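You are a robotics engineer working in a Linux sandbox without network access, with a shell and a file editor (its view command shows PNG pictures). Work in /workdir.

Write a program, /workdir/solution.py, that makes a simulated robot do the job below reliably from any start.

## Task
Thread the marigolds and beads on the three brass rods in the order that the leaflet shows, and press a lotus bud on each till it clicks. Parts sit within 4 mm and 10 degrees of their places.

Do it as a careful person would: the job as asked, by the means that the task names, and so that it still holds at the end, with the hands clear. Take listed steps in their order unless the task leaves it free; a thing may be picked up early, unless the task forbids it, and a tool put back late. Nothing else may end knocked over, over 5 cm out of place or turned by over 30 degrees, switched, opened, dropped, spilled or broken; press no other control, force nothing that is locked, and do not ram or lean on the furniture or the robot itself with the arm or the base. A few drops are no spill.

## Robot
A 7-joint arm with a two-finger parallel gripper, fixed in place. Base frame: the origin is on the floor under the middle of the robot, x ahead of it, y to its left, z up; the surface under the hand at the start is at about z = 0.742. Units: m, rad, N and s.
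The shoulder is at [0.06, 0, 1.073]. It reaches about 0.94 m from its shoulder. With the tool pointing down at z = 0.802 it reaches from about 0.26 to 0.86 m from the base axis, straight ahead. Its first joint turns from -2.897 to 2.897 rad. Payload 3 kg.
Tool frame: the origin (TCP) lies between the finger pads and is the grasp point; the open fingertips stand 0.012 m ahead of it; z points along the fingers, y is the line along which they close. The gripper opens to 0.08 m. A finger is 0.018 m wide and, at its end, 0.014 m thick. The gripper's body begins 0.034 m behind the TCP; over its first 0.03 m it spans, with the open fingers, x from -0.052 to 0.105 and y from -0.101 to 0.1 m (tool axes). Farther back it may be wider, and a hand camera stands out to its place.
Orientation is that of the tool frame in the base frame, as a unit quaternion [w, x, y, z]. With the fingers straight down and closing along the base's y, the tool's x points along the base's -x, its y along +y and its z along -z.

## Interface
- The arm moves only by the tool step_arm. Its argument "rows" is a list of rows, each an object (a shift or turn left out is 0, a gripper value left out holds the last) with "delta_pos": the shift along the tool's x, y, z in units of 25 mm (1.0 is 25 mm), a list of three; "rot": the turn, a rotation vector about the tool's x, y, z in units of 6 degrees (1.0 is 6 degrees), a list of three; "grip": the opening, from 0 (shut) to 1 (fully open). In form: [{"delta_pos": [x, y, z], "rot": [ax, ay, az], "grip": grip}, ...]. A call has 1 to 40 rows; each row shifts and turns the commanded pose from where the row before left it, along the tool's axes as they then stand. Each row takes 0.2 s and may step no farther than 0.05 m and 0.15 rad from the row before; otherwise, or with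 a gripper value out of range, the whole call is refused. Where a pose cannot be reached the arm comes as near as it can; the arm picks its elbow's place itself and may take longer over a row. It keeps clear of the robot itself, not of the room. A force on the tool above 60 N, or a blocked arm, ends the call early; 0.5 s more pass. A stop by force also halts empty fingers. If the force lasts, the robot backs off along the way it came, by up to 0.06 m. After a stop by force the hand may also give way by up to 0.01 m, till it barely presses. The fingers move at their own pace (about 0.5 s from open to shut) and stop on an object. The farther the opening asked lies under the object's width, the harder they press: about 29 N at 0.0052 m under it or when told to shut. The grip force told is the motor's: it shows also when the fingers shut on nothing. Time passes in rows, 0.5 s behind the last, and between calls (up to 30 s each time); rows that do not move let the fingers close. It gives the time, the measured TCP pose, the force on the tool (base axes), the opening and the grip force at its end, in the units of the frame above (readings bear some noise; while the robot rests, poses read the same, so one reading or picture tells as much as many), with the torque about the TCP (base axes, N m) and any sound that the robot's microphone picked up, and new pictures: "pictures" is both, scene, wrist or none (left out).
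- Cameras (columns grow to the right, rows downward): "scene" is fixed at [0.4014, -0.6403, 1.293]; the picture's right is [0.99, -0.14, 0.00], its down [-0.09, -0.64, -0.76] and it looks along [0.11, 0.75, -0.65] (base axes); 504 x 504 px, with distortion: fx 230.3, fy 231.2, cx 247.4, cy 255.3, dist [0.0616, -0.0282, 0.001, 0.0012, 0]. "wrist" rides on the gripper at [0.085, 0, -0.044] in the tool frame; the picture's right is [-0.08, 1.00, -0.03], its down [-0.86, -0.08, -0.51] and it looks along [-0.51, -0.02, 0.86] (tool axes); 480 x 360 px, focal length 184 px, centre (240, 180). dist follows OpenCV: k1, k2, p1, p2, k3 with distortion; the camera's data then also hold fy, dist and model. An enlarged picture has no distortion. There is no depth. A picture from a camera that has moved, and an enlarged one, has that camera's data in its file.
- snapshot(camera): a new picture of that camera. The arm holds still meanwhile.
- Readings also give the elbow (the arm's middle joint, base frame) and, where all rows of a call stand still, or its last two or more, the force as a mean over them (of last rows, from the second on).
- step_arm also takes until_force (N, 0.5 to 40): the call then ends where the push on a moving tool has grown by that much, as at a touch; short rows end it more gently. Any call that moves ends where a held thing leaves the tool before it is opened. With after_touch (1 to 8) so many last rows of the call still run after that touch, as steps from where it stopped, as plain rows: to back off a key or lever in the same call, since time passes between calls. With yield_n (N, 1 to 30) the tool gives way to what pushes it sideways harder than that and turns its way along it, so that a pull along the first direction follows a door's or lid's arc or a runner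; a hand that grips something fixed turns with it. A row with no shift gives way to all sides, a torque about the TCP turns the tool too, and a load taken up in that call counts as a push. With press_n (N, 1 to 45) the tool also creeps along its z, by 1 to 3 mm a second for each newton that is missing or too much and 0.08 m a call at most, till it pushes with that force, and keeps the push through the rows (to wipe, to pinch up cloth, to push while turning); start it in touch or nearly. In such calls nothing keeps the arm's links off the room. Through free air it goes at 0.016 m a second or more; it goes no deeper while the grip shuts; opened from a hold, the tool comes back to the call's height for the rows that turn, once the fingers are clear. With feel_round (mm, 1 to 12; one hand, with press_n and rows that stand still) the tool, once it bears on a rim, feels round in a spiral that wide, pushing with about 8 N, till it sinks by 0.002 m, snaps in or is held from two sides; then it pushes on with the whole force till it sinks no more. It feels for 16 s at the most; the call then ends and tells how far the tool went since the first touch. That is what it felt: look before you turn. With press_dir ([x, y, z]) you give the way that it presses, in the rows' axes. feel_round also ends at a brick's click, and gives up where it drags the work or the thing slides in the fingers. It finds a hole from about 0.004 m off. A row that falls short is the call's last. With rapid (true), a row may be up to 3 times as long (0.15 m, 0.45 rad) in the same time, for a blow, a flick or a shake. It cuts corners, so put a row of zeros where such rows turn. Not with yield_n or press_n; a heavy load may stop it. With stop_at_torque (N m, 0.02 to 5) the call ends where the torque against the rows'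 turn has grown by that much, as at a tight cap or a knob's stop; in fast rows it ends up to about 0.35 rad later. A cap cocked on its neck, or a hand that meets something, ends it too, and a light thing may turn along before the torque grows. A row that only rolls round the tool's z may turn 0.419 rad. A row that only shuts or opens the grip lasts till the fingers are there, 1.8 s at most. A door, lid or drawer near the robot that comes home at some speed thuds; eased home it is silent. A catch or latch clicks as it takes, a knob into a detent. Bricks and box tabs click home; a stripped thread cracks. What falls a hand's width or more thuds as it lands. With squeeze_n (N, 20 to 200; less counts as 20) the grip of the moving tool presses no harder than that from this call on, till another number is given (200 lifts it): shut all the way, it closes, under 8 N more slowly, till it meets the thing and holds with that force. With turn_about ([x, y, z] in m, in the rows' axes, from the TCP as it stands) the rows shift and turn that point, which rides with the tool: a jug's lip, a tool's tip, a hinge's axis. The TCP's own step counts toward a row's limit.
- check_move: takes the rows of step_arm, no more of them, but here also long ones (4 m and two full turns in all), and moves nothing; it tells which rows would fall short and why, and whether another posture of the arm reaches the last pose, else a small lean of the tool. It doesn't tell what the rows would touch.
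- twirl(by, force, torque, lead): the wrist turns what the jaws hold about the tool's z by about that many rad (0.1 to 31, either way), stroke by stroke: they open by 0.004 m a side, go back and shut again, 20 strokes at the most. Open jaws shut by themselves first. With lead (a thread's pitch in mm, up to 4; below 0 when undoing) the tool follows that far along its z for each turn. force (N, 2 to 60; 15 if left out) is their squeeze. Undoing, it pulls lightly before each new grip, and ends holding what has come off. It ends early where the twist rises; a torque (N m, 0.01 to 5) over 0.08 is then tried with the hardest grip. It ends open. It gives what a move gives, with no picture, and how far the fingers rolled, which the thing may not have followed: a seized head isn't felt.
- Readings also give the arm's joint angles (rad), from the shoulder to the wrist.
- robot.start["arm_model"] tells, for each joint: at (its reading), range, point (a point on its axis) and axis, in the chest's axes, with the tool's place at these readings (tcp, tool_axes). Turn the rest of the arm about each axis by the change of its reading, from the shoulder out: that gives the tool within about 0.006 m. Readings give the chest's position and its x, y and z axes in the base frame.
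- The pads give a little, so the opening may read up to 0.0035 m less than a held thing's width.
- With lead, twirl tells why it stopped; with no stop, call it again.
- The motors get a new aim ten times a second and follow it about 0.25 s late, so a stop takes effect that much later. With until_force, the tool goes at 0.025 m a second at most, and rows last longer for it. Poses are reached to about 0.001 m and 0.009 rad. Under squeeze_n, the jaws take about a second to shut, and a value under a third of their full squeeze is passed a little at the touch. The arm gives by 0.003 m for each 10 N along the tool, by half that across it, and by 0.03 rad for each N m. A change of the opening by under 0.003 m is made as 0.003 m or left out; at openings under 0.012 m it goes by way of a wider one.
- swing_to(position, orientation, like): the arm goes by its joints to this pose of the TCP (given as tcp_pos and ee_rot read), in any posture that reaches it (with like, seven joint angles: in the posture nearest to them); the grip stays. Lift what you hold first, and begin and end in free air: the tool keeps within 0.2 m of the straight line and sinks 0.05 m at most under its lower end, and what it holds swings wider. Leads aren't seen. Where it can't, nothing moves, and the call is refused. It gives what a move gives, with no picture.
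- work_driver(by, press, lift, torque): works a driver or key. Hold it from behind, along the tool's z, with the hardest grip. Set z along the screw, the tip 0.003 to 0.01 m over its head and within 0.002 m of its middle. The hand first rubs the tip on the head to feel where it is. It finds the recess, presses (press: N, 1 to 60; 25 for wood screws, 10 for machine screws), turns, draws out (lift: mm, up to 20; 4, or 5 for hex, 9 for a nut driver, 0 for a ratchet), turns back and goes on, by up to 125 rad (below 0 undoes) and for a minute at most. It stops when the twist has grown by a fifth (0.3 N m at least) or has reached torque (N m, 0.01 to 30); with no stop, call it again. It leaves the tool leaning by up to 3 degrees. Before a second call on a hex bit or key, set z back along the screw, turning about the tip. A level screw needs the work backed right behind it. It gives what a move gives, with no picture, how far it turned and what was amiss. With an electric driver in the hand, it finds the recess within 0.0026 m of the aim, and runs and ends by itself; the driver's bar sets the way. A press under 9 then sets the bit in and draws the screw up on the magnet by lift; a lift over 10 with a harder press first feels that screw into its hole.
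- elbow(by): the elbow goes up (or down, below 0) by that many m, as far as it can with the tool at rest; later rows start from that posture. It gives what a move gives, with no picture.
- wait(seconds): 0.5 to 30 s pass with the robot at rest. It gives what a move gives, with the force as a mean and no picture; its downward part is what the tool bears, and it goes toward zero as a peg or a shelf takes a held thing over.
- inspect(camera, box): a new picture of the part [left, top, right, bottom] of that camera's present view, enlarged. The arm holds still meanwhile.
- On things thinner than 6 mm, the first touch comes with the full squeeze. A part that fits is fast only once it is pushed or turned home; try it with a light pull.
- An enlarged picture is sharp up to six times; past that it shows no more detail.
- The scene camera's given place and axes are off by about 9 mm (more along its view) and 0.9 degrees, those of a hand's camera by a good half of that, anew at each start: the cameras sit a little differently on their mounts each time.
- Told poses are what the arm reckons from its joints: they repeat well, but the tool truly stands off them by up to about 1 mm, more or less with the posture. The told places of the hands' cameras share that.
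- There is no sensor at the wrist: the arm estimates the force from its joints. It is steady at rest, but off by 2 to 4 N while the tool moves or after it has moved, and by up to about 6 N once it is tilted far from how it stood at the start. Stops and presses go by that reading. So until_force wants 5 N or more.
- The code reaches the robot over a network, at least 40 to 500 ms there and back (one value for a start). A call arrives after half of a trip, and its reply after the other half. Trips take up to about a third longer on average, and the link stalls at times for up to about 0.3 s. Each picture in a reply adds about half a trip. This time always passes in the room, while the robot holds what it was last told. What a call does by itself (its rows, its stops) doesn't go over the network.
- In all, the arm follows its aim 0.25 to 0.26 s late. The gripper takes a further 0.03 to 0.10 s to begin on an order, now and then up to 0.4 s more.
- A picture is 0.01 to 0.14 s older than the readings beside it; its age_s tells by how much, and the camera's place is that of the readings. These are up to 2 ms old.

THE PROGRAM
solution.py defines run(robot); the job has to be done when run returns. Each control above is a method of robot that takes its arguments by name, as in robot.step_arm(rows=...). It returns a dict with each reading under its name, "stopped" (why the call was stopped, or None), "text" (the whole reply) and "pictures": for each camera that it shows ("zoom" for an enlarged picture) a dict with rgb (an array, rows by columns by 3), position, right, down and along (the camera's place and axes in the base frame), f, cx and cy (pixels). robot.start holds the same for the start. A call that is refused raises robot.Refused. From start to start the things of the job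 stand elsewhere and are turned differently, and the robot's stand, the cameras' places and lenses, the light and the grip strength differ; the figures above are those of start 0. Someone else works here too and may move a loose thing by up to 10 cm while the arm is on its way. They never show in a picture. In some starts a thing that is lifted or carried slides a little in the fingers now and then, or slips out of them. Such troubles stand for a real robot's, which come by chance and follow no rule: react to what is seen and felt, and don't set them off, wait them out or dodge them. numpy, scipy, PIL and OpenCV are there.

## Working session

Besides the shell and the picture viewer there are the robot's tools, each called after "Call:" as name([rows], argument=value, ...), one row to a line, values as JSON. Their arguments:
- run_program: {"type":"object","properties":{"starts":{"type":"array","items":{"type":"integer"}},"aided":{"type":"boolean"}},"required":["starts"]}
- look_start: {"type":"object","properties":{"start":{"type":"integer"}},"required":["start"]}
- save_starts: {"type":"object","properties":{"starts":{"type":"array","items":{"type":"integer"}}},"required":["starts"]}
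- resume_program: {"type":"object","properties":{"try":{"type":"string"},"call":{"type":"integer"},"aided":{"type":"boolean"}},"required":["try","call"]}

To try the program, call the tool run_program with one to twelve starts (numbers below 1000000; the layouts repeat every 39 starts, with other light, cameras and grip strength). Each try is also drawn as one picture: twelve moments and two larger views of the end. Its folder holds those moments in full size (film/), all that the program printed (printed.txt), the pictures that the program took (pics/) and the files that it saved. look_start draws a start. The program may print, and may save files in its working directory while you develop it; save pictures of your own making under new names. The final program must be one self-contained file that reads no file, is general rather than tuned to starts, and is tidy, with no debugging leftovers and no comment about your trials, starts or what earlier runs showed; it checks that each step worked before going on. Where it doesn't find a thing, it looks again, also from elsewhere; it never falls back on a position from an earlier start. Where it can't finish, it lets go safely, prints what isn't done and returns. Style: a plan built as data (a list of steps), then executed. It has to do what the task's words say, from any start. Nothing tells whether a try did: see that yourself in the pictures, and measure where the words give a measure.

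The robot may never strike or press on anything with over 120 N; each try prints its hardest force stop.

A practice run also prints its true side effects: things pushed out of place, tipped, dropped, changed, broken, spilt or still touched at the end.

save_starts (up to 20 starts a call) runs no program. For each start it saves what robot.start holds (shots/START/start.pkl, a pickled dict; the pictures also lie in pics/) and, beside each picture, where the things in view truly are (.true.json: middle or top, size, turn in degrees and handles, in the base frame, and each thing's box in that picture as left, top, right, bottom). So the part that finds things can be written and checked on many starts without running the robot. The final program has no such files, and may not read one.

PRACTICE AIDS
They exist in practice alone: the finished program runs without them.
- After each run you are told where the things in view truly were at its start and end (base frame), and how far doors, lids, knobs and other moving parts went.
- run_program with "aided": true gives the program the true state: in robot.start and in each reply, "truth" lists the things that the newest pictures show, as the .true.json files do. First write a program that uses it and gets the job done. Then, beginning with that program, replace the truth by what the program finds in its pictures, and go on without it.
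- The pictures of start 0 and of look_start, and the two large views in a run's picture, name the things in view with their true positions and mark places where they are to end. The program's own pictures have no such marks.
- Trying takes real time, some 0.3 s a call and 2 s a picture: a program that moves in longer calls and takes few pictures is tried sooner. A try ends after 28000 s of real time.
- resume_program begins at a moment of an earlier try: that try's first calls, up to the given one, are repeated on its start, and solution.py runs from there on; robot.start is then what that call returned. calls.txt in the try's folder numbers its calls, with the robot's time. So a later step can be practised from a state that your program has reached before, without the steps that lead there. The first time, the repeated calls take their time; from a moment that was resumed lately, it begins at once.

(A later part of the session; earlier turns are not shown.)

View /workdir/view/a.png

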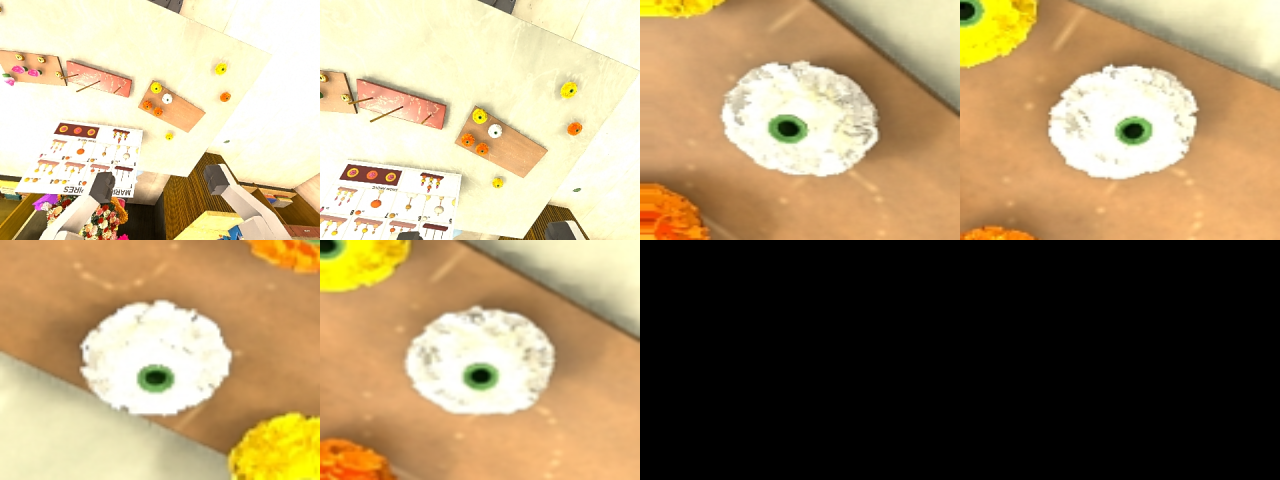

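```bash
cd /workdir && wc -l src/*.py && cat src/10_base.py src/20_view.py
```

```text
   87 src/10_base.py
  158 src/20_view.py
  137 src/30_fit.py
   59 src/40_plinth.py
   85 src/50_leaflet.py
  199 src/60_parts.py
  186 src/70_arm.py
  272 src/80_bench.py
  520 src/90_job.py
 1703 total
"""Thread marigolds and beads on three rods as the leaflet shows, and cap each rod with a bud."""

from collections import Counter
from copy import copy
from dataclasses import dataclass

import cv2
import numpy as np
from scipy import ndimage
from scipy.optimize import least_squares
from scipy.spatial.transform import Rotation

UP = np.array([0.0, 0.0, 1.0])
SHOULDER = np.array([0.06, 0.0, 1.073])
ROUGH_TABLE = 0.742  # serves only until the table has been measured

# Sizes of the kit (m). All are multiplied by the scale that is measured on the plinth.
PLINTH = np.array([0.084, 0.26, 0.022])
ROD_PLACES = np.array([0.088, 0.0, -0.088])  # left, middle, right
ROD_HEIGHTS = np.array([0.1228, 0.191, 0.1228])
ROD_TIPS = np.c_[np.zeros(3), ROD_PLACES, ROD_HEIGHTS]
ROD_RADIUS, ROD_TAPER, ROD_END = 0.0025, 0.005, 0.001
BOARD = 0.008  # thickness of the boards that hold parts
SOCKET_DEPTH = 0.012
HEIGHT = {"marigold": 0.036, "bead": 0.016, "bud": 0.050}
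WIDTH = {"marigold": 0.049, "bead": 0.023, "bud": 0.029}
SHAPE = {"orange": "marigold", "yellow": "marigold", "white": "marigold", "bead": "bead", "bud": "bud"}


class GiveUp(Exception):
    """The job cannot be carried on."""


# ---------------------------------------------------------------- geometry

def unit(v):
    return v / np.maximum(np.linalg.norm(v, axis=-1, keepdims=True), 1e-12)


def length(v):
    return np.linalg.norm(v, axis=-1)


def turn(vector):
    return Rotation.from_rotvec(vector).as_matrix()


def turn_z(angle):
    return turn(np.multiply.outer(angle, UP))


def upright_to(axis):
    """The shortest turn that takes the vertical to an axis."""
    hinge = np.cross(UP, axis + [1e-9, 0, 0])
    return turn(unit(hinge) * np.arctan2(length(hinge), axis[..., 2])[..., None])


def wrap(angle, about=0.0):
    return (angle - about + np.pi) % (2 * np.pi) - np.pi + about


def azimuth(p):
    return np.arctan2(p[..., 1] - SHOULDER[1], p[..., 0] - SHOULDER[0])


def radius(p):
    return length(p[..., :2] - SHOULDER[:2])


def polar(angle, reach, height):
    return np.array([SHOULDER[0] + reach * np.cos(angle), reach * np.sin(angle), height])


def attitude(yaw, pitch=0.0):
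    """Tool axes: fingers down and camera looking along yaw, then the fingers leant that way by pitch."""
    return turn_z(yaw) @ turn(np.multiply.outer(pitch, [0.0, -1.0, 0.0])) @ np.diag([-1.0, 1.0, -1.0])


def heading(axes):
    """The yaw of a tool attitude once its lean is taken out."""
    return np.arctan2(-axes[..., 1, 0] - axes[..., 0, 1], axes[..., 1, 1] - axes[..., 0, 0])


def grid(*axes):
    return np.stack(np.meshgrid(*axes, indexing="ij"), -1)


# ---------------------------------------------------------------- pictures

class View:
    """A picture with its camera. Colours are balanced so that the table is grey."""

    def __init__(self, picture, tool=np.eye(3), mount=np.zeros(6), white=np.ones(3)):
        self.raw = np.asarray(picture["rgb"])
        self.size = np.array(self.raw.shape[1::-1])
        self.f = np.array([picture["f"], picture.get("fy") or picture["f"]])
        self.centre = np.array([picture["cx"], picture["cy"]])
        self.dist = np.array(picture.get("dist", np.zeros(5)), float)
        self.told_place = np.array(picture["position"], float)
        self.told_axes = np.array([picture["right"], picture["down"], picture["along"]], float).T
        self.tool, self.white = tool, white
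        self.remount(mount)

    def remount(self, mount):
        """Correct the told camera pose by a shift and a turn, both in tool axes."""
        self.place = self.told_place + self.tool @ mount[:3]
        self.axes = self.tool @ turn(mount[3:]) @ self.tool.T @ self.told_axes

    def project(self, points):
        local = (points - self.place) @ self.axes
        flat = local[..., :2] / np.maximum(local[..., 2:], 1e-4)
        if self.dist.any():
            r2 = np.minimum((flat ** 2).sum(-1, keepdims=True), 3.0)
            flat = flat * (1 + self.dist[0] * r2 + self.dist[1] * r2 ** 2)
        return flat * self.f + self.centre

    def rays(self, pixels):
        flat = (np.asarray(pixels, float) - self.centre) / self.f
        return unit(np.concatenate([flat, np.ones_like(flat[..., :1])], -1) @ self.axes.T)

    def at_height(self, pixels, height):
        rays = self.rays(pixels)
        return self.place + rays * (height - self.place[2]) / np.minimum(rays[..., 2:], -1e-3)

    def pixels_per_metre(self, point):
        return self.f[0] / np.maximum((point - self.place) @ self.axes[:, 2], 1e-3)

    def shows(self, points, margin=2):
        pixels = self.project(points)
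        return ((pixels > margin) & (pixels < self.size - margin)).all(-1)

    def colour(self, pixels):
        """Balanced colour (0 to about 1) at an array of pixel positions."""
        where = np.clip(pixels, -9, 9000).astype(np.float32).reshape(-1, pixels.shape[-2], 2) - 0.5
        rgb = cv2.remap(self.raw.astype(np.float32), where, None, cv2.INTER_LINEAR, borderMode=cv2.BORDER_REPLICATE)
        return rgb.reshape(*pixels.shape[:-1], 3) / (255 * self.white)

    def colour_of(self, points):
        return self.colour(self.project(points))

    def image(self, blur):
        return cv2.GaussianBlur(self.raw.astype(np.float32), (0, 0), blur) / (255 * self.white)

    def table_white(self, near):
        """Colour cast, from the table around a point."""
        span = np.linspace(-0.25, 0.25, 40)
        points = grid(near[0] + span, near[1] + span, [ROUGH_TABLE]).reshape(-1, 3)
        rgb = self.colour_of(points[self.shows(points)]) * self.white
        rgb = rgb[(rgb.max(1) < 0.98) & (rgb.min(1) > 0.12)]
        casts = rgb / rgb.mean(1, keepdims=True)
        alike = length(casts[:, None] - casts[None]) < 0.03
        return casts[alike[alike.sum(1).argmax()]].mean(0)


def cover(view, points):
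    """Mask of what a convex set of points hides in a picture."""
    mask = np.zeros(view.raw.shape[:2], np.uint8)
    points = points[(points - view.place) @ view.axes[:, 2] > 0.01]
    if len(points) > 2:
        cv2.fillConvexPoly(mask, cv2.convexHull(np.clip(view.project(points), -3e4, 3e4).astype(np.int32)), 1)
    return mask > 0


def peaks(score, least, apart):
    """Cells where a score has its local tops, the highest first."""
    score = ndimage.gaussian_filter(score, 1)
    tops = np.argwhere((score == ndimage.maximum_filter(score, 2 * apart + 1)) & (score > least))
    kept = []
    for top in sorted(tops, key=lambda cell: -score[tuple(cell)]):
        if all(length(top - other) > apart for other in kept):
            kept.append(top)
    return [tuple(top) for top in kept]


def blobs(mask, least):
    """Middles (row, column) of a mask's patches of at least that many cells, the largest first."""
    _, _, stats, middles = cv2.connectedComponentsWithStats(mask.astype(np.uint8))
    return [middles[k, ::-1] for k in 1 + np.argsort(-stats[1:, 4]) if stats[k, 4] >= least]


# ---------------------------------------------------------------- colours

def chroma(rgb):
    """Red, green and blue as shares of the brightest of them."""
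    return np.moveaxis(rgb / (rgb.max(-1, keepdims=True) + 0.04), -1, 0)


def redness(rgb):
    r, g, b = chroma(rgb)
    return r - g - 1.2 * np.maximum(g - b, 0)


def goldness(rgb):
    r, g, b = chroma(rgb)
    return np.minimum(r, g) - b - 2 * np.maximum(g - r, 0)


def greenness(rgb):
    r, g, b = chroma(rgb)
    return g - np.maximum(r, b)


def pinkness(rgb):
    r, g, b = chroma(rgb)
    return np.minimum(r - g, 3 * (b - g) + 0.1)


def brightness(rgb):
    return np.log(rgb[..., :2].mean(-1) + 0.05)


def contrast(rgb):
    r, g, b = chroma(rgb)
    return np.stack([r - g, g - b, 0.4 * brightness(rgb)], -1)


def saturation(rgb):
    r, _, b = chroma(rgb)
    return r - b


def capped(tint, low, high):
    return lambda rgb: np.clip(tint(rgb), low, high)


def is_wood(rgb):
    r, g, b = chroma(rgb)
    return (r - b > 0.12) & (r - g > 0.06) & (r - g < 0.4) & (g - b < 0.3)


def petal_masks(rgb):
    r, g, b = chroma(rgb)
    return {"orange": (r - b > 0.6) & (g < 0.64 * r) & (g > b + 0.08),
            "yellow": (r - b > 0.55) & (g >= 0.64 * r),
            "white": (abs(r - b) < 0.3) & (abs(r - g) < 0.15)}


def bloom_masks(rgb):
    """The petal masks of a picture; white petals are told from the table by their ruffles."""
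    ground = ndimage.uniform_filter(rgb[..., 1], 5)
    masks = petal_masks(rgb)
    masks["white"] &= ndimage.uniform_filter(abs(rgb[..., 1] - ground), 5) > 0.015 * ground
    return masks
```

```bash
cd /workdir && cat src/60_parts.py && cat dev/w133.py && cat dev/S.py
```

```text
# ---------------------------------------------------------------- loose parts

QUARTER = np.linspace(0, np.pi / 2, 7)
BEAD_BODY = lathe([(0.0062 + 0.0053 * np.cos(a), end * (0.0027 + 0.0053 * np.sin(a)))
                   for a in QUARTER for end in (1, -1)])
BUD_BODY = lathe([(0.008, -0.013), (0.0122, -0.009), (0.0146, -0.002), (0.013, 0.006), (0.0072, 0.016), (0.001, 0.025)])
BUD_SOCKET = lathe([(0.0092, -0.025), (0.0092, -0.013)])
BLOOM = lathe([(0.006 + 0.0184 * np.cos(a), end * 0.0170 * np.sin(a)) for a in QUARTER for end in (1, -1)])
EYELET = lathe([(0.0061, 0.0155), (0.0053, 0.018)])
BODY_AND_TRIM = {"marigold": (BLOOM, EYELET), "bead": (BEAD_BODY, np.zeros((0, 3))), "bud": (BUD_BODY, BUD_SOCKET)}
RESTING_TILTS = {"marigold": (0.86, np.pi / 2), "bead": (np.pi / 2,), "bud": (np.pi / 2,)}


@dataclass(eq=False)
class Part:
    kind: str
    centre: np.ndarray
    axis: np.ndarray  # points up once the part is on its rod
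    tried: tuple = ()  # tool attitudes in which taking it has failed
    first_eye: np.ndarray = None  # from where the camera first saw it there
    sure: bool = False  # it was seen there from a second place, too

    @property
    def shape(self):
        return SHAPE[self.kind]

    def distance_to(self, other):
        return length(self.centre - other.centre)


def half_height(shape, axis):
    return (axis[2] ** 2 * HEIGHT[shape] + (1 - axis[2] ** 2) * WIDTH[shape]) / 2


def resting_pose(view, kind, near, floor, scale):
    """Centre and axis of the part seen near a point: it stands, or lies pointing any way."""
    shape, pixel, image = SHAPE[kind], view.project(near), view.image(1)
    green = greenness(image) > 0.12
    around = view.colour_of(near + lathe([(0.022, 0)]))
    shiny = ((goldness(image) > np.median(goldness(around)) + 0.1)
             | (brightness(image) > np.percentile(brightness(around), 80) + 0.1))
    ink = {"bud": pinkness(image) > 0.25, "bead": shiny, **bloom_masks(image)}[kind] | green
    ink = ndimage.minimum_filter(ndimage.binary_fill_holes(ink), 4 if kind == "white" else 1)

    def cut(mask, reach):
        size = 2 * int(reach * view.pixels_per_metre(near)) + 1
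        return cv2.getRectSubPix(mask.astype(np.float32), (size, size), tuple(pixel - 0.5))

    filled, trimmed = 2 * cut(ink, 0.046) - 1, 3 * cut(green, 0.046) - (kind != "bud")
    best = (-np.inf, None, None)
    for axis in [UP, *lathe([(np.sin(tilt), np.cos(tilt)) for tilt in RESTING_TILTS[shape]], 24)]:
        centre = view.at_height(pixel, floor + scale * half_height(shape, axis))
        facing = 1 if kind == "bud" else np.sign(axis @ (view.place - centre))
        axes = upright_to(facing * axis)
        body, trim = (cover(view, centre + scale * piece @ axes.T) for piece in BODY_AND_TRIM[shape])
        match = (cv2.matchTemplate(filled, cut(body | trim, 0.03), cv2.TM_CCORR)
                 + cv2.matchTemplate(trimmed, cut(trim, 0.03), cv2.TM_CCORR)) * (1.04 if axis is UP else 1)
        if match.max() > best[0]:
            shift = np.array(np.unravel_index(match.argmax(), match.shape))[::-1] - len(match) // 2
            best = (match.max(), view.at_height(pixel + shift, centre[2]), axis)
    return best[1:]


def find_parts(view, plinth, hidden, fallen):
    """Rough poses of the loose parts in a picture, leaving out the pixels under the mask hidden.

    Marigolds are found by their eyelets; those of the kinds that may have fallen also by their petals alone.
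    """
    cell, table, scale = 0.001, plinth[2], plinth[4]
    corners = view.at_height(grid([0, view.size[0]], [0, view.size[1]]).reshape(-1, 2), table)
    middle = view.at_height(view.centre, table)
    low, high = np.maximum(corners.min(0), middle - 0.35), np.minimum(corners.max(0), middle + 0.35)
    points = grid(np.arange(low[0], high[0], cell), np.arange(low[1], high[1], cell), [table + 0.02])[:, :, 0]
    pixels = view.project(points)
    columns, rows = np.moveaxis(np.clip(pixels, 0, view.size - 1).astype(int), -1, 0)
    shown = view.shows(points) & ~hidden[rows, columns]
    rgb = cv2.GaussianBlur(view.colour(pixels), (0, 0), 0.7)
    r, g, b = chroma(rgb)

    def share(mask, inner, outer):
        reach = length(grid(*[np.arange(-int(outer / cell) - 3, int(outer / cell) + 4) * cell / scale] * 2))
        ring = ((reach >= inner) & (reach <= outer)).astype(np.float32)
        return cv2.filter2D((mask * shown).astype(np.float32), -1, ring / ring.sum(), borderType=cv2.BORDER_CONSTANT)

    def at(spot, height):
        return view.at_height(pixels[spot], table + scale * height)

    green, gold = greenness(rgb) > 0.13, goldness(rgb) > 0.3
    on_slab = cover(view, on_plinth(plinth, SLAB.points * [1.2, 1.06, 1]))[rows, columns]
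    pink = np.where(on_slab, pinkness(rgb) > 0.45, (redness(rgb) > 0.3) & (g < b + 0.06))
    plain = share((abs(r - g) < 0.35) & (abs(g - b) < 0.3) & ~green, 0.03, 0.045) > 0.25
    petals = bloom_masks(rgb)
    parts = []
    blooms = {kind: share(mask, 0.008, 0.016) for kind, mask in petals.items()}
    for spot in peaks((share(green, 0.003, 0.0055) - 2 * share(green, 0.009, 0.012)) * plain, 0.4, 20):
        centre = at(spot, BOARD / 2 + HEIGHT["marigold"]) - UP * scale * HEIGHT["marigold"] / 2
        body = view.at_height(view.project(centre + 0.006 * UP), table + 0.02)
        body = tuple(np.clip((body - low)[:2] / cell, 0, np.subtract(shown.shape, 1)).astype(int))
        kind = max(blooms, key=lambda k: blooms[k][body])
        if blooms[kind][body] > 0.55 and share(pink, 0, 0.025)[spot] < 0.03:
            parts.append(Part(kind, centre, UP))
    for spot in peaks((share(pink, 0, 0.011) - share(pink, 0.026, 0.03)) * plain, 0.35, 20):
        parts.append(Part("bud", *resting_pose(view, "bud", points[spot], table + BOARD / 2, scale)))
    for kind in sorted(fallen & set(petals)):
        for spot in peaks((share(petals[kind], 0, 0.016) - share(petals[kind], 0.029, 0.033)) * plain, 0.85, 20):
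            centre = at(spot, WIDTH["marigold"] / 2)
            if all(length(centre - other.centre) > 0.028 for other in parts):
                parts.append(Part(kind, centre, UP))
    gold &= share(share(petals["orange"] | petals["yellow"] | green, 0, 0.019) > 0.85, 0, 0.021) < 1e-3
    for spot in peaks((share(gold, 0.003, 0.011) - 1.5 * share(gold, 0.016, 0.02)) * plain, 0.35, 14):
        glint = rgb[length(points - points[spot]) < 0.0095][:, :2].mean(1).std()
        if glint > 0.085:
            parts.append(Part("bead", at(spot, (BOARD + HEIGHT["bead"]) / 2), UP))
    margin = 0.02 * view.pixels_per_metre(middle)
    return [part for part in parts if view.shows(part.centre, margin)]


def pieces_of(kind, towards):
    """The pieces by which a part is measured, seen from a direction (in the part's own axes)."""
    if kind == "bud":
        def beside_body(points):
            offset = points - [0, 0, -0.002]
            return (points[:, 2] < -0.016) & ((length(np.cross(offset, towards)) > 0.0155) | (offset @ towards > 0))
        return [Piece(BUD_BODY, capped(redness, 0, 0.5), noise=0.0005),
                Piece(BUD_SOCKET, capped(greenness, -0.1, 0.25), counts=beside_body)]
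    near_end = [1, 1, np.sign(towards[2])]
    if kind == "bead":
        pieces = [Piece(BEAD_BODY, capped(saturation, 0.1, 0.8))]
    else:
        pieces = [Piece(BLOOM, contrast if kind == "white" else capped(saturation, 0.3, 0.8), noise=0.0015),
                  Piece(EYELET * near_end, capped(greenness, -0.3, 0.25))]
    bore = lathe([(0.0033, HEIGHT[SHAPE[kind]] / 2 - 0.0017)]) * near_end
    return pieces + [Piece(bore, lambda rgb: -brightness(rgb), samples=24)] * bool(abs(towards[2]) > 0.65)


def measure_part(views, part, scale, spread, reaches, frame=np.eye(3), squash=None):
    """The part's pose as the views show it, and the share of its outline that was seen.

    spread tells how far it may have shifted and turned (three values each) along the frame's axes.
    For a gripped part, squash tells about how much of its width is left along the second of them.
    """
    axes = upright_to(part.axis)

    def tilt(change):
        return turn(frame @ change[3:6]) @ axes

    def place(change, points):
        size = scale * (1 + change[6]) * frame * [1, change[7], 1] @ frame.T
        return part.centre + frame @ change[:3] + points @ tilt(change).T @ size

    sightings = [(view, piece) for view in views
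                 for piece in pieces_of(part.kind, unit(view.place - part.centre) @ axes)]
    change, seen = fit_outlines(sightings, place, np.append(np.zeros(7), squash or 1),
                                np.append(spread, [0.004, 0.03 if squash else 0.001]), reaches)
    return Part(part.kind, part.centre + frame @ change[:3], tilt(change)[:, 2]), seen


def sight_eyelet(view, near, scale, span):
    """Where the top of an upright marigold's eyelet is, within span of a point, and how sure that is (0 to 1)."""
    piece = Piece(EYELET - UP * HEIGHT["marigold"] / 2, capped(greenness, -0.3, 0.25))
    shift, score = slide_outlines(view, [piece], lambda points: near + scale * points, span)
    return view.at_height(view.project(near) + shift, near[2]), score


def colour_shares(view, part, scale):
    """The shares of a part's place in a picture that have its colour and green, and of its trim's that have green."""
    image, axes = view.image(1), upright_to(part.axis)
    body, trim = (image[cover(view, part.centre + size * scale * points @ axes.T)]
                  for size, points in zip((0.8, 1), BODY_AND_TRIM[part.shape]))
    own = {"bud": redness(body) > 0.17, "bead": goldness(body) > 0.25, **petal_masks(body)}[part.kind]
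    return [mask.sum() / max(len(mask), 1) for mask in (own, greenness(body) > 0.12, greenness(trim) > 0.12)]


def shows_on_top(view, part, scale):
    """Whether a picture shows a part at its place on a rod, and not the green eyelet of the one beneath."""
    own, green, trim = colour_shares(view, part, scale)
    log('sits', np.round([own, green, trim], 2), ask=part)  #DEV
    return own > 0.4 and trim > 0.2 if part.shape == "marigold" else own > 0.5 and green < 0.03


def lies_on_board(view, part, table):
    ring = np.append(part.centre[:2], table + BOARD) + lathe([(0.5 * WIDTH[part.shape] + 0.007, 0)])
    return is_wood(view.colour_of(ring)).mean() > 0.45


def find_clutter(view, near, table):
    """Spheres (x, y, z, radius) over the boards and the cloth that lie around a point."""
    offsets = np.arange(-0.15, 0.15, 0.005)
    points = grid(near[0] + offsets, near[1] + offsets, [table + BOARD])[:, :, 0]
    rgb = cv2.blur(view.colour_of(points), (2, 2))
    r, g, _ = chroma(rgb)
    wood = is_wood(rgb) & (length(points - near) < 0.07)
    spheres = []
    for mask, least, size in ((wood, 3, BOARD / 2), (g - r > 0.15, 6, 0.02)):
        spots = points[ndimage.binary_opening(mask & view.shows(points), np.ones((least, least)))]
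        spheres.append(np.c_[spots[:, :2], np.full((len(spots), 2), [table + size, size])])
    return np.concatenate(spheres)


from S import *
L=loadrun('024_start133'); P=np.array([.566,.162,.76]); ims=[]; V=[]
for i,(n,k,e) in enumerate(L['calls'][:104]):
    if e['pictures'] and 'scene' not in e['pictures']:
        v=pic(L,i)
        if i<5: ims.append(cv2.resize(v.raw,(320,240),interpolation=cv2.INTER_AREA))
        if n=='inspect' and i>41 and v.shows(P,40): V.append(v)
for v in V[:6]:
    px=v.project(P); r=int(.05*v.pixels_per_metre(P))
    ims.append(cv2.resize(cv2.getRectSubPix(v.raw,(2*r,2*r),tuple(px)),(320,240)))
    ring=v.colour_of(P+lathe([(.012,.012)])); ey=v.colour_of(P+lathe([(.0045,.0165)]))
    print(np.median(chroma(ring),1),'eye green',np.percentile(greenness(cv2.getRectSubPix(v.image(.7).astype(np.float32),(r//2,r//2),tuple(v.project(P+.016*UP)))),[90,97]))
sheet(ims,4)
import glob,pickle,json,sys,time
from PIL import Image
for _f in sorted(glob.glob('/workdir/src/*.py')): exec(compile(open(_f).read(),_f,'exec'))
np.set_printoptions(precision=4,suppress=True,linewidth=160)
SET=(0,1,2,3,4,6,11,14,17,19,21,26)
def q2R(q): return Rotation.from_quat([q[1],q[2],q[3],q[0]]).as_matrix()
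def load(s): return pickle.load(open(f'/workdir/runs/008_start{s}/D.pkl','rb'))
def sheet(ims,n,out='view/a.png',sz=None):
    ims=[np.clip(i*255,0,255).astype(np.uint8) if i.dtype!=np.uint8 else i for i in ims]
    ims=[np.dstack([i]*3) if i.ndim==2 else i for i in ims]
    if sz: ims=[cv2.resize(i,sz,interpolation=cv2.INTER_AREA) for i in ims]
    H=max(i.shape[0] for i in ims);W=max(i.shape[1] for i in ims)
    ims=[np.pad(i,((0,H-i.shape[0]),(0,W-i.shape[1]),(0,0))) for i in ims]
    while len(ims)%n: ims.append(ims[0]*0)
    Image.fromarray(np.vstack([np.hstack(ims[i:i+n]) for i in range(0,len(ims),n)])).save('/workdir/'+out)
def topview(b,txt='',size=480,half=.4,hand=None):
    im=np.full((size,size,3),255,np.uint8); a=azimuth(b.plinth[:3]); c=polar(a,radius(b.plinth[:3])+.1,0); k=size/2/half
    def uv(p):
        q=(p-c)@turn_z(a); return (int(size/2-q[1]*k),int(size/2-q[0]*k))
    for r in(.7,.8,.88): cv2.circle(im,uv(SHOULDER),int(r*k),(200,200,200))
    for s in sorted(b.obstacles().tolist(),key=lambda s:s[2]):
        h=int(np.clip((s[2]-b.table)/.25*255,0,255)); cv2.circle(im,uv(np.array(s[:3])),max(1,int(s[3]*k)),(h,150,255-h),-1)
    for p in b.loose:
        cv2.putText(im,p.kind[:3],uv(p.centre),0,.4,(0,0,0)); cv2.line(im,uv(p.centre),uv(p.centre-.04*p.axis),(0,160,0),2)
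    if hand:
        for bx in hand_boxes(hand[2]): cv2.polylines(im,[cv2.convexHull(np.array([uv(q) for q in hand[0]+block(*bx)@hand[1].T]))],True,(255,0,0))
    cv2.putText(im,txt,(5,20),0,.7,(0,0,0)); return im
def bench_from_truth(s,T=None,leaf=None):
    class R: pass
    r=R(); r.start=pickle.load(open(f'/workdir/shots/{s%39}/start.pkl','rb')); pl=T[0]
    b=Bench(Arm(r)); b.plinth=np.array([*pl['centre'][:2],pl['foot_top_z'][0],np.radians(pl['yaw']+90),pl['size'][0]/.26]); b.leaflet=leaf
    for t in T:
        k={'silk marigold':'orange','gilt bead':'bead','lotus bud':'bud'}.get(t['name'])
        if k: b.loose.append(Part(k,np.array(t['centre']),UP if t['tilt']<45 else -turn_z(np.radians(t['yaw']))[:,0]))
    return b
def log(*a,**k): pass
def loadrun(d):
    L=pickle.load(open(f'/workdir/runs/{d}/log.pkl','rb')); return L
def pic(L,i):
    n,k,e=L['calls'][i]; name,p=next(iter(e['pictures'].items())); p=dict(p,rgb=cv2.imdecode(p['rgb'],1))
    j=i
    while j>=0 and 'ee_rot' not in L['calls'][j][2]: j-=1
    o=L['calls'][j][2] if j>=0 else L['start']; S=L['survey'] or dict(mount=np.zeros(6),white={})
    v=View(p,q2R(o['ee_rot']),S['mount'],S['white'].get(name,np.ones(3))); v.o=o; v.truth=e.get('truth'); return v
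def draw(v,part,scale,c=(0,255,255),im=None,reach=None):
    im=v.raw.copy() if im is None else im
    axes=upright_to(part.axis); place=lambda p:part.centre+scale*p@axes.T
    for piece in pieces_of(part.kind,unit(v.place-part.centre)@axes):
        _,px,_=outline(v,piece,place)
        for p in px: cv2.circle(im,tuple((p*8-4).astype(int)),10,c,-1,cv2.LINE_AA,3)
        if reach:
            e=find_edges(v,piece,place,reach)
            if e is not None:
                for p,w in zip(e[1],e[3]):
                    if w>0: cv2.circle(im,tuple((p*8-4).astype(int)),10,(0,0,255),-1,cv2.LINE_AA,3)
    return im
def truthpart(v,near,kind):
    t=min([t for t in v.truth if SHAPE[kind] in t['name']],key=lambda t:length(np.subtract(t['centre'],near)))
    return Part(kind,np.array(t['centre']),UP),t
def truescale(L): return L['start']['truth'][0]['size'][0]/.26
def bench_of(s):
    class R: pass
    r=R(); r.start=pickle.load(open(f'/workdir/shots/{s%39}/start.pkl','rb')); S=pickle.load(open(f'/workdir/dev/survey/{s%39}.pkl','rb'))
    b=Bench(Arm(r)); b.plinth=S['plinth']; b.leaflet=S['leaflet']; b.loose=[Part(*p) for p in S['loose']]; b.order=S['order']; return b
```

```bash
cd /workdir && cat src/80_bench.py
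```

```text
# ---------------------------------------------------------------- what is known of the table

TRAVEL = 0.30  # height of the hand over the table on its way
HOVER = 0.05  # height of the hand over a grasp while it looks at the part
SIGHTING = 0.07  # height of the hand over a rod's tip while it looks at it
SECOND_SIGHT = 0.06  # how far the camera has to move for a new look to confirm a part
YAWS = np.radians(np.arange(0, 360, 10))
PITCHES = np.radians(np.arange(-140, 141, 10))
# Attitudes of the tool on an upright part: spin about it, pitch along it, and skew of the jaws.
COARSE_GRASPS = grid(YAWS, PITCHES, [0]).reshape(-1, 3)
FINE_GRASPS = np.radians(grid(np.arange(0, 360, 4), np.arange(-140, 141, 5), [-6, 0, 6]).reshape(-1, 3))
SIDESTEP = 0.004  # how far off a part's middle the fingers may take it where there is little room


@dataclass
class Grasp:
    part: Part
    place: np.ndarray
    axes: np.ndarray
    opening: float
    cost: float
    upright: tuple = (0, 0, -1)  # the way, in the tool's frame, that is to point up at the rod


class Bench:
    """The plinth, the leaflet and the parts as last seen, and the ways of the arm among them."""

    def __init__(self, arm):
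        self.arm = arm
        self.plinth = self.leaflet = None
        self.stacks = [[], [], []]
        self.loose = []
        self.fallen = set()  # kinds of which one may lie on its side
        self.clutter = np.zeros((0, 4))

    @property
    def table(self):
        return ROUGH_TABLE if self.plinth is None else self.plinth[2]

    @property
    def scale(self):
        return self.plinth[4]

    def tip(self, rod):
        return on_plinth(self.plinth, ROD_TIPS[rod])

    def stack_top(self, rod, count=None):
        height = PLINTH[2] + sum(HEIGHT[SHAPE[kind]] for kind in self.stacks[rod][:count])
        return on_plinth(self.plinth, np.array([0, ROD_PLACES[rod], height]))

    def seated(self, kind, rod, count=None):
        """A part as it sits on a rod, over the first count parts there (all, if left out)."""
        return Part(kind, self.stack_top(rod, count) + UP * self.scale * HEIGHT[SHAPE[kind]] / 2, UP)

    def threaded(self):
        return [self.seated(kind, rod, k) for rod, stack in enumerate(self.stacks) for k, kind in enumerate(stack)]

    def part_spheres(self, part):
        spheres = {"marigold": np.c_[lathe([(0.007, 0)], 8), np.full(8, 0.018)],
                   "bead": np.c_[lathe([(0.0035, 0)], 6), np.full(6, 0.0085)],
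                   "bud": np.array([[0, 0, -0.017, 0.011], [0, 0, -0.002, 0.015], [0, 0, 0.015, 0.011]])}[part.shape]
        return np.c_[part.centre + self.scale * spheres[:, :3] @ upright_to(part.axis).T, self.scale * spheres[:, 3]]

    def obstacles(self, but_part=None, but_rod=None):
        """Spheres (x, y, z, radius) that fill out the things on the table."""
        shapes = [np.array([[*SHOULDER[:2], self.table + height, 0.1] for height in (0, 0.1, 0.2)])]

        def add(points, size):
            points = points.reshape(-1, 3)
            shapes.append(np.c_[points, np.full(len(points), size)])

        if self.leaflet is not None:
            add(on_sheet(self.leaflet, grid(np.linspace(-0.21, 0.21, 22), np.linspace(0, 0.297, 14))), 0.008)
        if self.plinth is not None:
            slab = grid(np.linspace(-0.035, 0.035, 6), np.linspace(-0.123, 0.123, 20), [0.015])
            add(on_plinth(self.plinth, slab), 0.009)
            for rod in {0, 1, 2} - {but_rod}:
                add(np.linspace(self.stack_top(rod), self.tip(rod), 18), 0.005)
            shapes += [self.part_spheres(part) for part in self.loose + self.threaded() if part is not but_part]
        return np.concatenate(shapes)

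    def hidden(self, view):
        """Mask of the leaflet, the rods, the threaded parts and the fingers in a picture."""
        sheet = grid(np.linspace(-0.215, 0.215, 5), np.linspace(0, 0.3, 5)).reshape(-1, 2)
        mask = cover(view, on_sheet(self.leaflet, sheet))
        for rod in range(3):
            shaft = lathe([(0.005, 0.003), (0.005, -self.scale * (ROD_HEIGHTS[rod] - 0.02))])
            mask |= cover(view, self.tip(rod) + shaft)
        for part in self.threaded():
            body = {"marigold": BLOOM, "bead": BEAD_BODY, "bud": np.r_[BUD_BODY, BUD_SOCKET]}[part.shape]
            mask |= cover(view, part.centre + 1.2 * self.scale * body)
        for box in hand_boxes(self.arm.opening)[:4]:
            mask |= cover(view, self.arm.place + block(*box) @ self.arm.axes.T)
        return mask

    def look(self, point, around):
        """Take an enlarged picture of the table there, and bring the list of loose parts up to date."""
        view = self.arm.zoom(point, around)
        hidden = self.hidden(view)
        found = [part for part in find_parts(view, self.plinth, hidden, self.fallen)
                 if 0.18 < radius(part.centre) < 0.98]
        for part in found:
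            raised = view.at_height(view.project(part.centre), part.centre[2] + self.scale * PLINTH[2] - BOARD / 2)
            part.centre = raised if self.over_plinth(raised) else part.centre
            part.first_eye = view.place
        for old in list(self.loose):
            same = [part for part in found if length((part.centre - old.centre)[:2]) < 0.018]
            for part in same:
                if part.kind == old.kind:
                    part.tried, part.first_eye = old.tried, old.first_eye
                    part.axis = part.axis if part.kind == "bud" else old.axis
                    part.sure = old.sure or length(view.place - old.first_eye) > SECOND_SIGHT
            in_sight = view.shows(old.centre, 0.04 * view.pixels_per_metre(old.centre))
            if same or (in_sight and length(old.centre - point) < around
                        and not (hidden & cover(view, old.centre + BEAD_BODY)).any()):
                self.loose.remove(old)
        self.loose += found
        return view, found

    def travel(self, place, axes):
        """Go up, across at a height that clears everything, and down to a pose. Tells whether the tool got there."""
        arm, spheres = self.arm, self.obstacles()
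        if np.isinf(arm.postures(place[None], axes[None])[1][0]):
            return False
        for height in self.table + TRAVEL + np.arange(0, 0.16, 0.03):
            top, joints, strain = arm.above(place, axes, height)
            if np.isinf(strain):
                return False
            _, _, places, tools = arm.chain(np.linspace(arm.above(arm.place, arm.axes, height)[1], joints, 40))
            if hand_clearance(places, tools, 0.08, spheres).min() > 0.035:
                break
        return (arm.rise(height) and arm.swing(top, axes, joints)
                and self.descend(bend(place, top), axes) and self.descend(place, axes))

    def descend(self, place, axes):
        """Go straight down to a pose, feeling the way where there is little room."""
        arm, spheres = self.arm, self.obstacles()
        if place[2] > arm.place[2] - 0.004:
            return True
        way = np.linspace(arm.place, place, 30)
        points, hinges, _, _ = arm.chain(arm.postures(way, np.tile(axes, (len(way), 1, 1)))[0])
        tight = ((hand_clearance(way, axes, arm.opening, spheres) < 0.008)
                 | (link_clearance(points, hinges, spheres, self.table) < 0.02))
        if tight.any():
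            log('TIGHT', tight.sum())  #DEV
            return arm.move(way[max(tight.argmax() - 2, 0)], axes) and arm.feel(place, axes)
        return arm.move(place, axes)

    def rate(self, places, axes, opening, spheres):
        """The cost of working in each of some tool poses; inf where the arm can't or would touch."""
        near = spheres[length(spheres[:, :3] - places[0]) < 0.32]
        tall = spheres[spheres[:, 2] > self.table + 0.02]
        gaps = hand_clearance(places, axes, opening, near)
        costs = np.full(len(places), np.inf)
        free = np.flatnonzero(gaps > 0.0015)
        if len(free):
            joints, strain = self.arm.postures(places[free], axes[free])
            gaps = np.minimum(gaps[free], link_clearance(*self.arm.chain(joints)[:2], tall, self.table))
            tightness = 10 * np.exp(-gaps / 0.005) + 2 * np.exp(-gaps / 0.02)
            costs[free] = np.where(gaps > 0.0015, strain + tightness, np.inf)
        return costs

    def rate_sight(self, places, axes, point, spheres, side=1):
        """The cost, for each of some tool poses, of things that the camera sees before (side -1: behind) a point."""
        near = spheres[length(spheres[:, :2] - point[:2]) < 0.3]
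        gaps = line_clearance(point, side * (places + axes @ self.arm.camera.place - point), np.r_[near, spheres[:1]])
        return 3 * np.clip(1.5 - gaps / 0.008, 0, 1)

    def opening_for(self, shape):
        return self.scale * WIDTH[shape] + 0.014

    def lowest_over(self, rod, shape):
        """Where the TCP ends when a part goes on a rod."""
        return self.tip(rod) + UP * (0.011 if shape == "bud" else -0.021)

    def rate_threading(self, rod, shape, axes):
        places = np.tile(self.lowest_over(rod, shape), (len(axes), 1))
        spheres = self.obstacles(but_rod=rod)
        others = spheres[(length(spheres[:, :2] - self.tip(rod)[:2]) > 0.03) & (spheres[:, 2] > self.table + 0.03)]
        sight = self.tip(rod) + SIGHTING * UP, attitude(heading(axes)), self.tip(rod), others
        return (self.rate(places, axes, self.opening_for(shape), spheres)
                + self.rate_sight(*sight) + 0.3 * self.rate_sight(*sight, side=-1))

    def threading_costs(self, rod, shape):
        """For each pitch of the grasp, the cost of the easiest way to put the part on a rod."""
        axes = attitude(*grid(YAWS[::2], PITCHES).reshape(-1, 2).T)
        costs = self.rate_threading(rod, shape, axes).reshape(-1, len(PITCHES)).min(0)
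        return np.where(abs(PITCHES) < 1.75, np.minimum(costs + PITCHES ** 2, 1e3), 1e3)

    def over_plinth(self, point):
        return (abs((point - self.plinth[:3]) @ turn_z(self.plinth[3]))[:2] < self.scale * PLINTH[:2] / 2).all()

    def floor_under(self, part, view):
        """The height of what a part lies on: the plinth, a board or the table."""
        if self.over_plinth(part.centre):
            return self.table + self.scale * PLINTH[2]
        return self.table + BOARD * lies_on_board(view, part, self.table)

    def underside(self, part):
        return max(self.table, part.centre[2] - self.scale * half_height(part.shape, part.axis))

    def best_grasp(self, part, axes, sidestep, costs):
        """The cheapest of some tool attitudes for taking a part where it lies."""
        opening = self.opening_for(part.shape)
        floor, boxes = self.underside(part), hand_boxes(opening)
        lift = floor + np.maximum(0.002 + lowest(axes, boxes[:2]), 0.006 + lowest(axes, boxes[2:])) - part.centre[2]
        places = part.centre + np.maximum(lift, 0)[:, None] * (UP - 0.3 * axes[:, :, 2] * [1, 1, 0])
        places += sidestep * np.cross(axes[:, :, 1], UP)
        ahead = ((part.centre - places) * axes[:, :, 2]).sum(1)
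        costs = (costs + 2.5 * np.arccos(np.clip(-axes[:, 2, 2], -1, 1)) ** 2 + 30 * axes[:, 2, 1] ** 2
                 + 0.05 * abs(wrap(heading(axes) - heading(self.arm.axes))))
        costs += (np.maximum(lift - 0.004, 0) / 0.005) ** 2 + 3 * abs(sidestep) / SIDESTEP
        usable = np.flatnonzero((np.maximum(lift, ahead) < 0.0108) & (costs < 20))
        if not len(usable):
            return Grasp(part, part.centre, axes[0], opening, np.inf)
        places, axes, costs = places[usable], axes[usable], costs[usable]
        spheres = self.obstacles(but_part=part)
        costs += self.rate(places, axes, opening, spheres)
        costs += self.rate_sight(places + HOVER * UP, axes, part.centre, spheres)
        for failed in part.tried:
            costs += 1 + 4 * np.exp(-((axes - failed) ** 2).sum((1, 2)))
        clutter = self.clutter[self.clutter[:, 2] + self.clutter[:, 3] > floor + 0.004]
        costs += 5 * np.exp(-np.maximum(hand_clearance(places, axes, opening, clutter), 0) / 0.003)
        best = costs.argmin()
        return Grasp(part, places[best], axes[best], opening, costs[best])

    def grasp_to_thread(self, part, threading):
        """A grasp across the part's axis, given what each pitch will cost at the rod."""
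        grasps = []
        for angles, sidestep in [(COARSE_GRASPS, 0)] + [(FINE_GRASPS, step) for step in (0, SIDESTEP, -SIDESTEP)]:
            spin, pitch, skew = angles.T
            axes = attitude(spin + azimuth(part.centre), pitch) @ turn(np.outer(skew, [1, 0, 0]))
            costs = np.interp(pitch, PITCHES, threading) + 10 * abs(skew)
            for end in [part.axis] if part.kind == "bud" or part.axis[2] > 0.9 else [part.axis, -part.axis]:
                grasps.append(self.best_grasp(part, upright_to(end) @ axes, sidestep, costs))
                grasps[-1].upright = end @ grasps[-1].axes
            best = min(grasps, key=lambda grasp: grasp.cost)
            if best.cost < 5:
                break
        return best

    def grasp_to_shift(self, part):
        """A grasp that will do to take the part elsewhere on the table."""
        return self.grasp_to_thread(part, np.zeros(len(PITCHES)))

    def in_the_way(self, part):
        """The other loose parts that lie where the hand has to be to take a part, the worst first."""
        cleared = copy(self)
        cleared.loose = []
        grasp = cleared.grasp_to_shift(part)

        def gap(other):
            return hand_clearance(grasp.place[None], grasp.axes, grasp.opening, self.part_spheres(other))[0]

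        return sorted((other for other in self.loose if other is not part and gap(other) < 0.005), key=gap)

    def free_spots(self, view):
        """Places with bare table all round that a picture shows, the handiest first."""
        cell = 0.01
        points = grid(np.arange(-0.2, 0.8, cell), np.arange(-0.8, 0.8, cell), [self.table])[:, :, 0]
        rgb = view.colour_of(points)
        usual = np.median(brightness(rgb)[view.shows(points) & (length(points - self.plinth[:3]) < 0.25)])
        bare = view.shows(points) & (length(contrast(rgb)[..., :2]) < 0.06) & (abs(brightness(rgb) - usual) < 0.3)
        bare &= (points - self.plinth[:3]) @ turn_z(azimuth(self.plinth))[:, 0] > -0.26
        room = ndimage.distance_transform_edt(ndimage.binary_closing(bare)) * cell
        keep = (room > 0.045) & (radius(points) > 0.32) & (radius(points) < 0.68)
        spots, things = points[keep], self.obstacles()
        apart = (length(spots[:, None, :2] - things[:, :2]) - things[:, 3]).min(1, initial=1)
        merit = np.minimum(room[keep], 0.08) + np.minimum(apart, 0.13) - 0.1 * abs(radius(spots) - 0.5)
        return [spots[k] for k in np.argsort(-merit) if apart[k] > 0.05]
```

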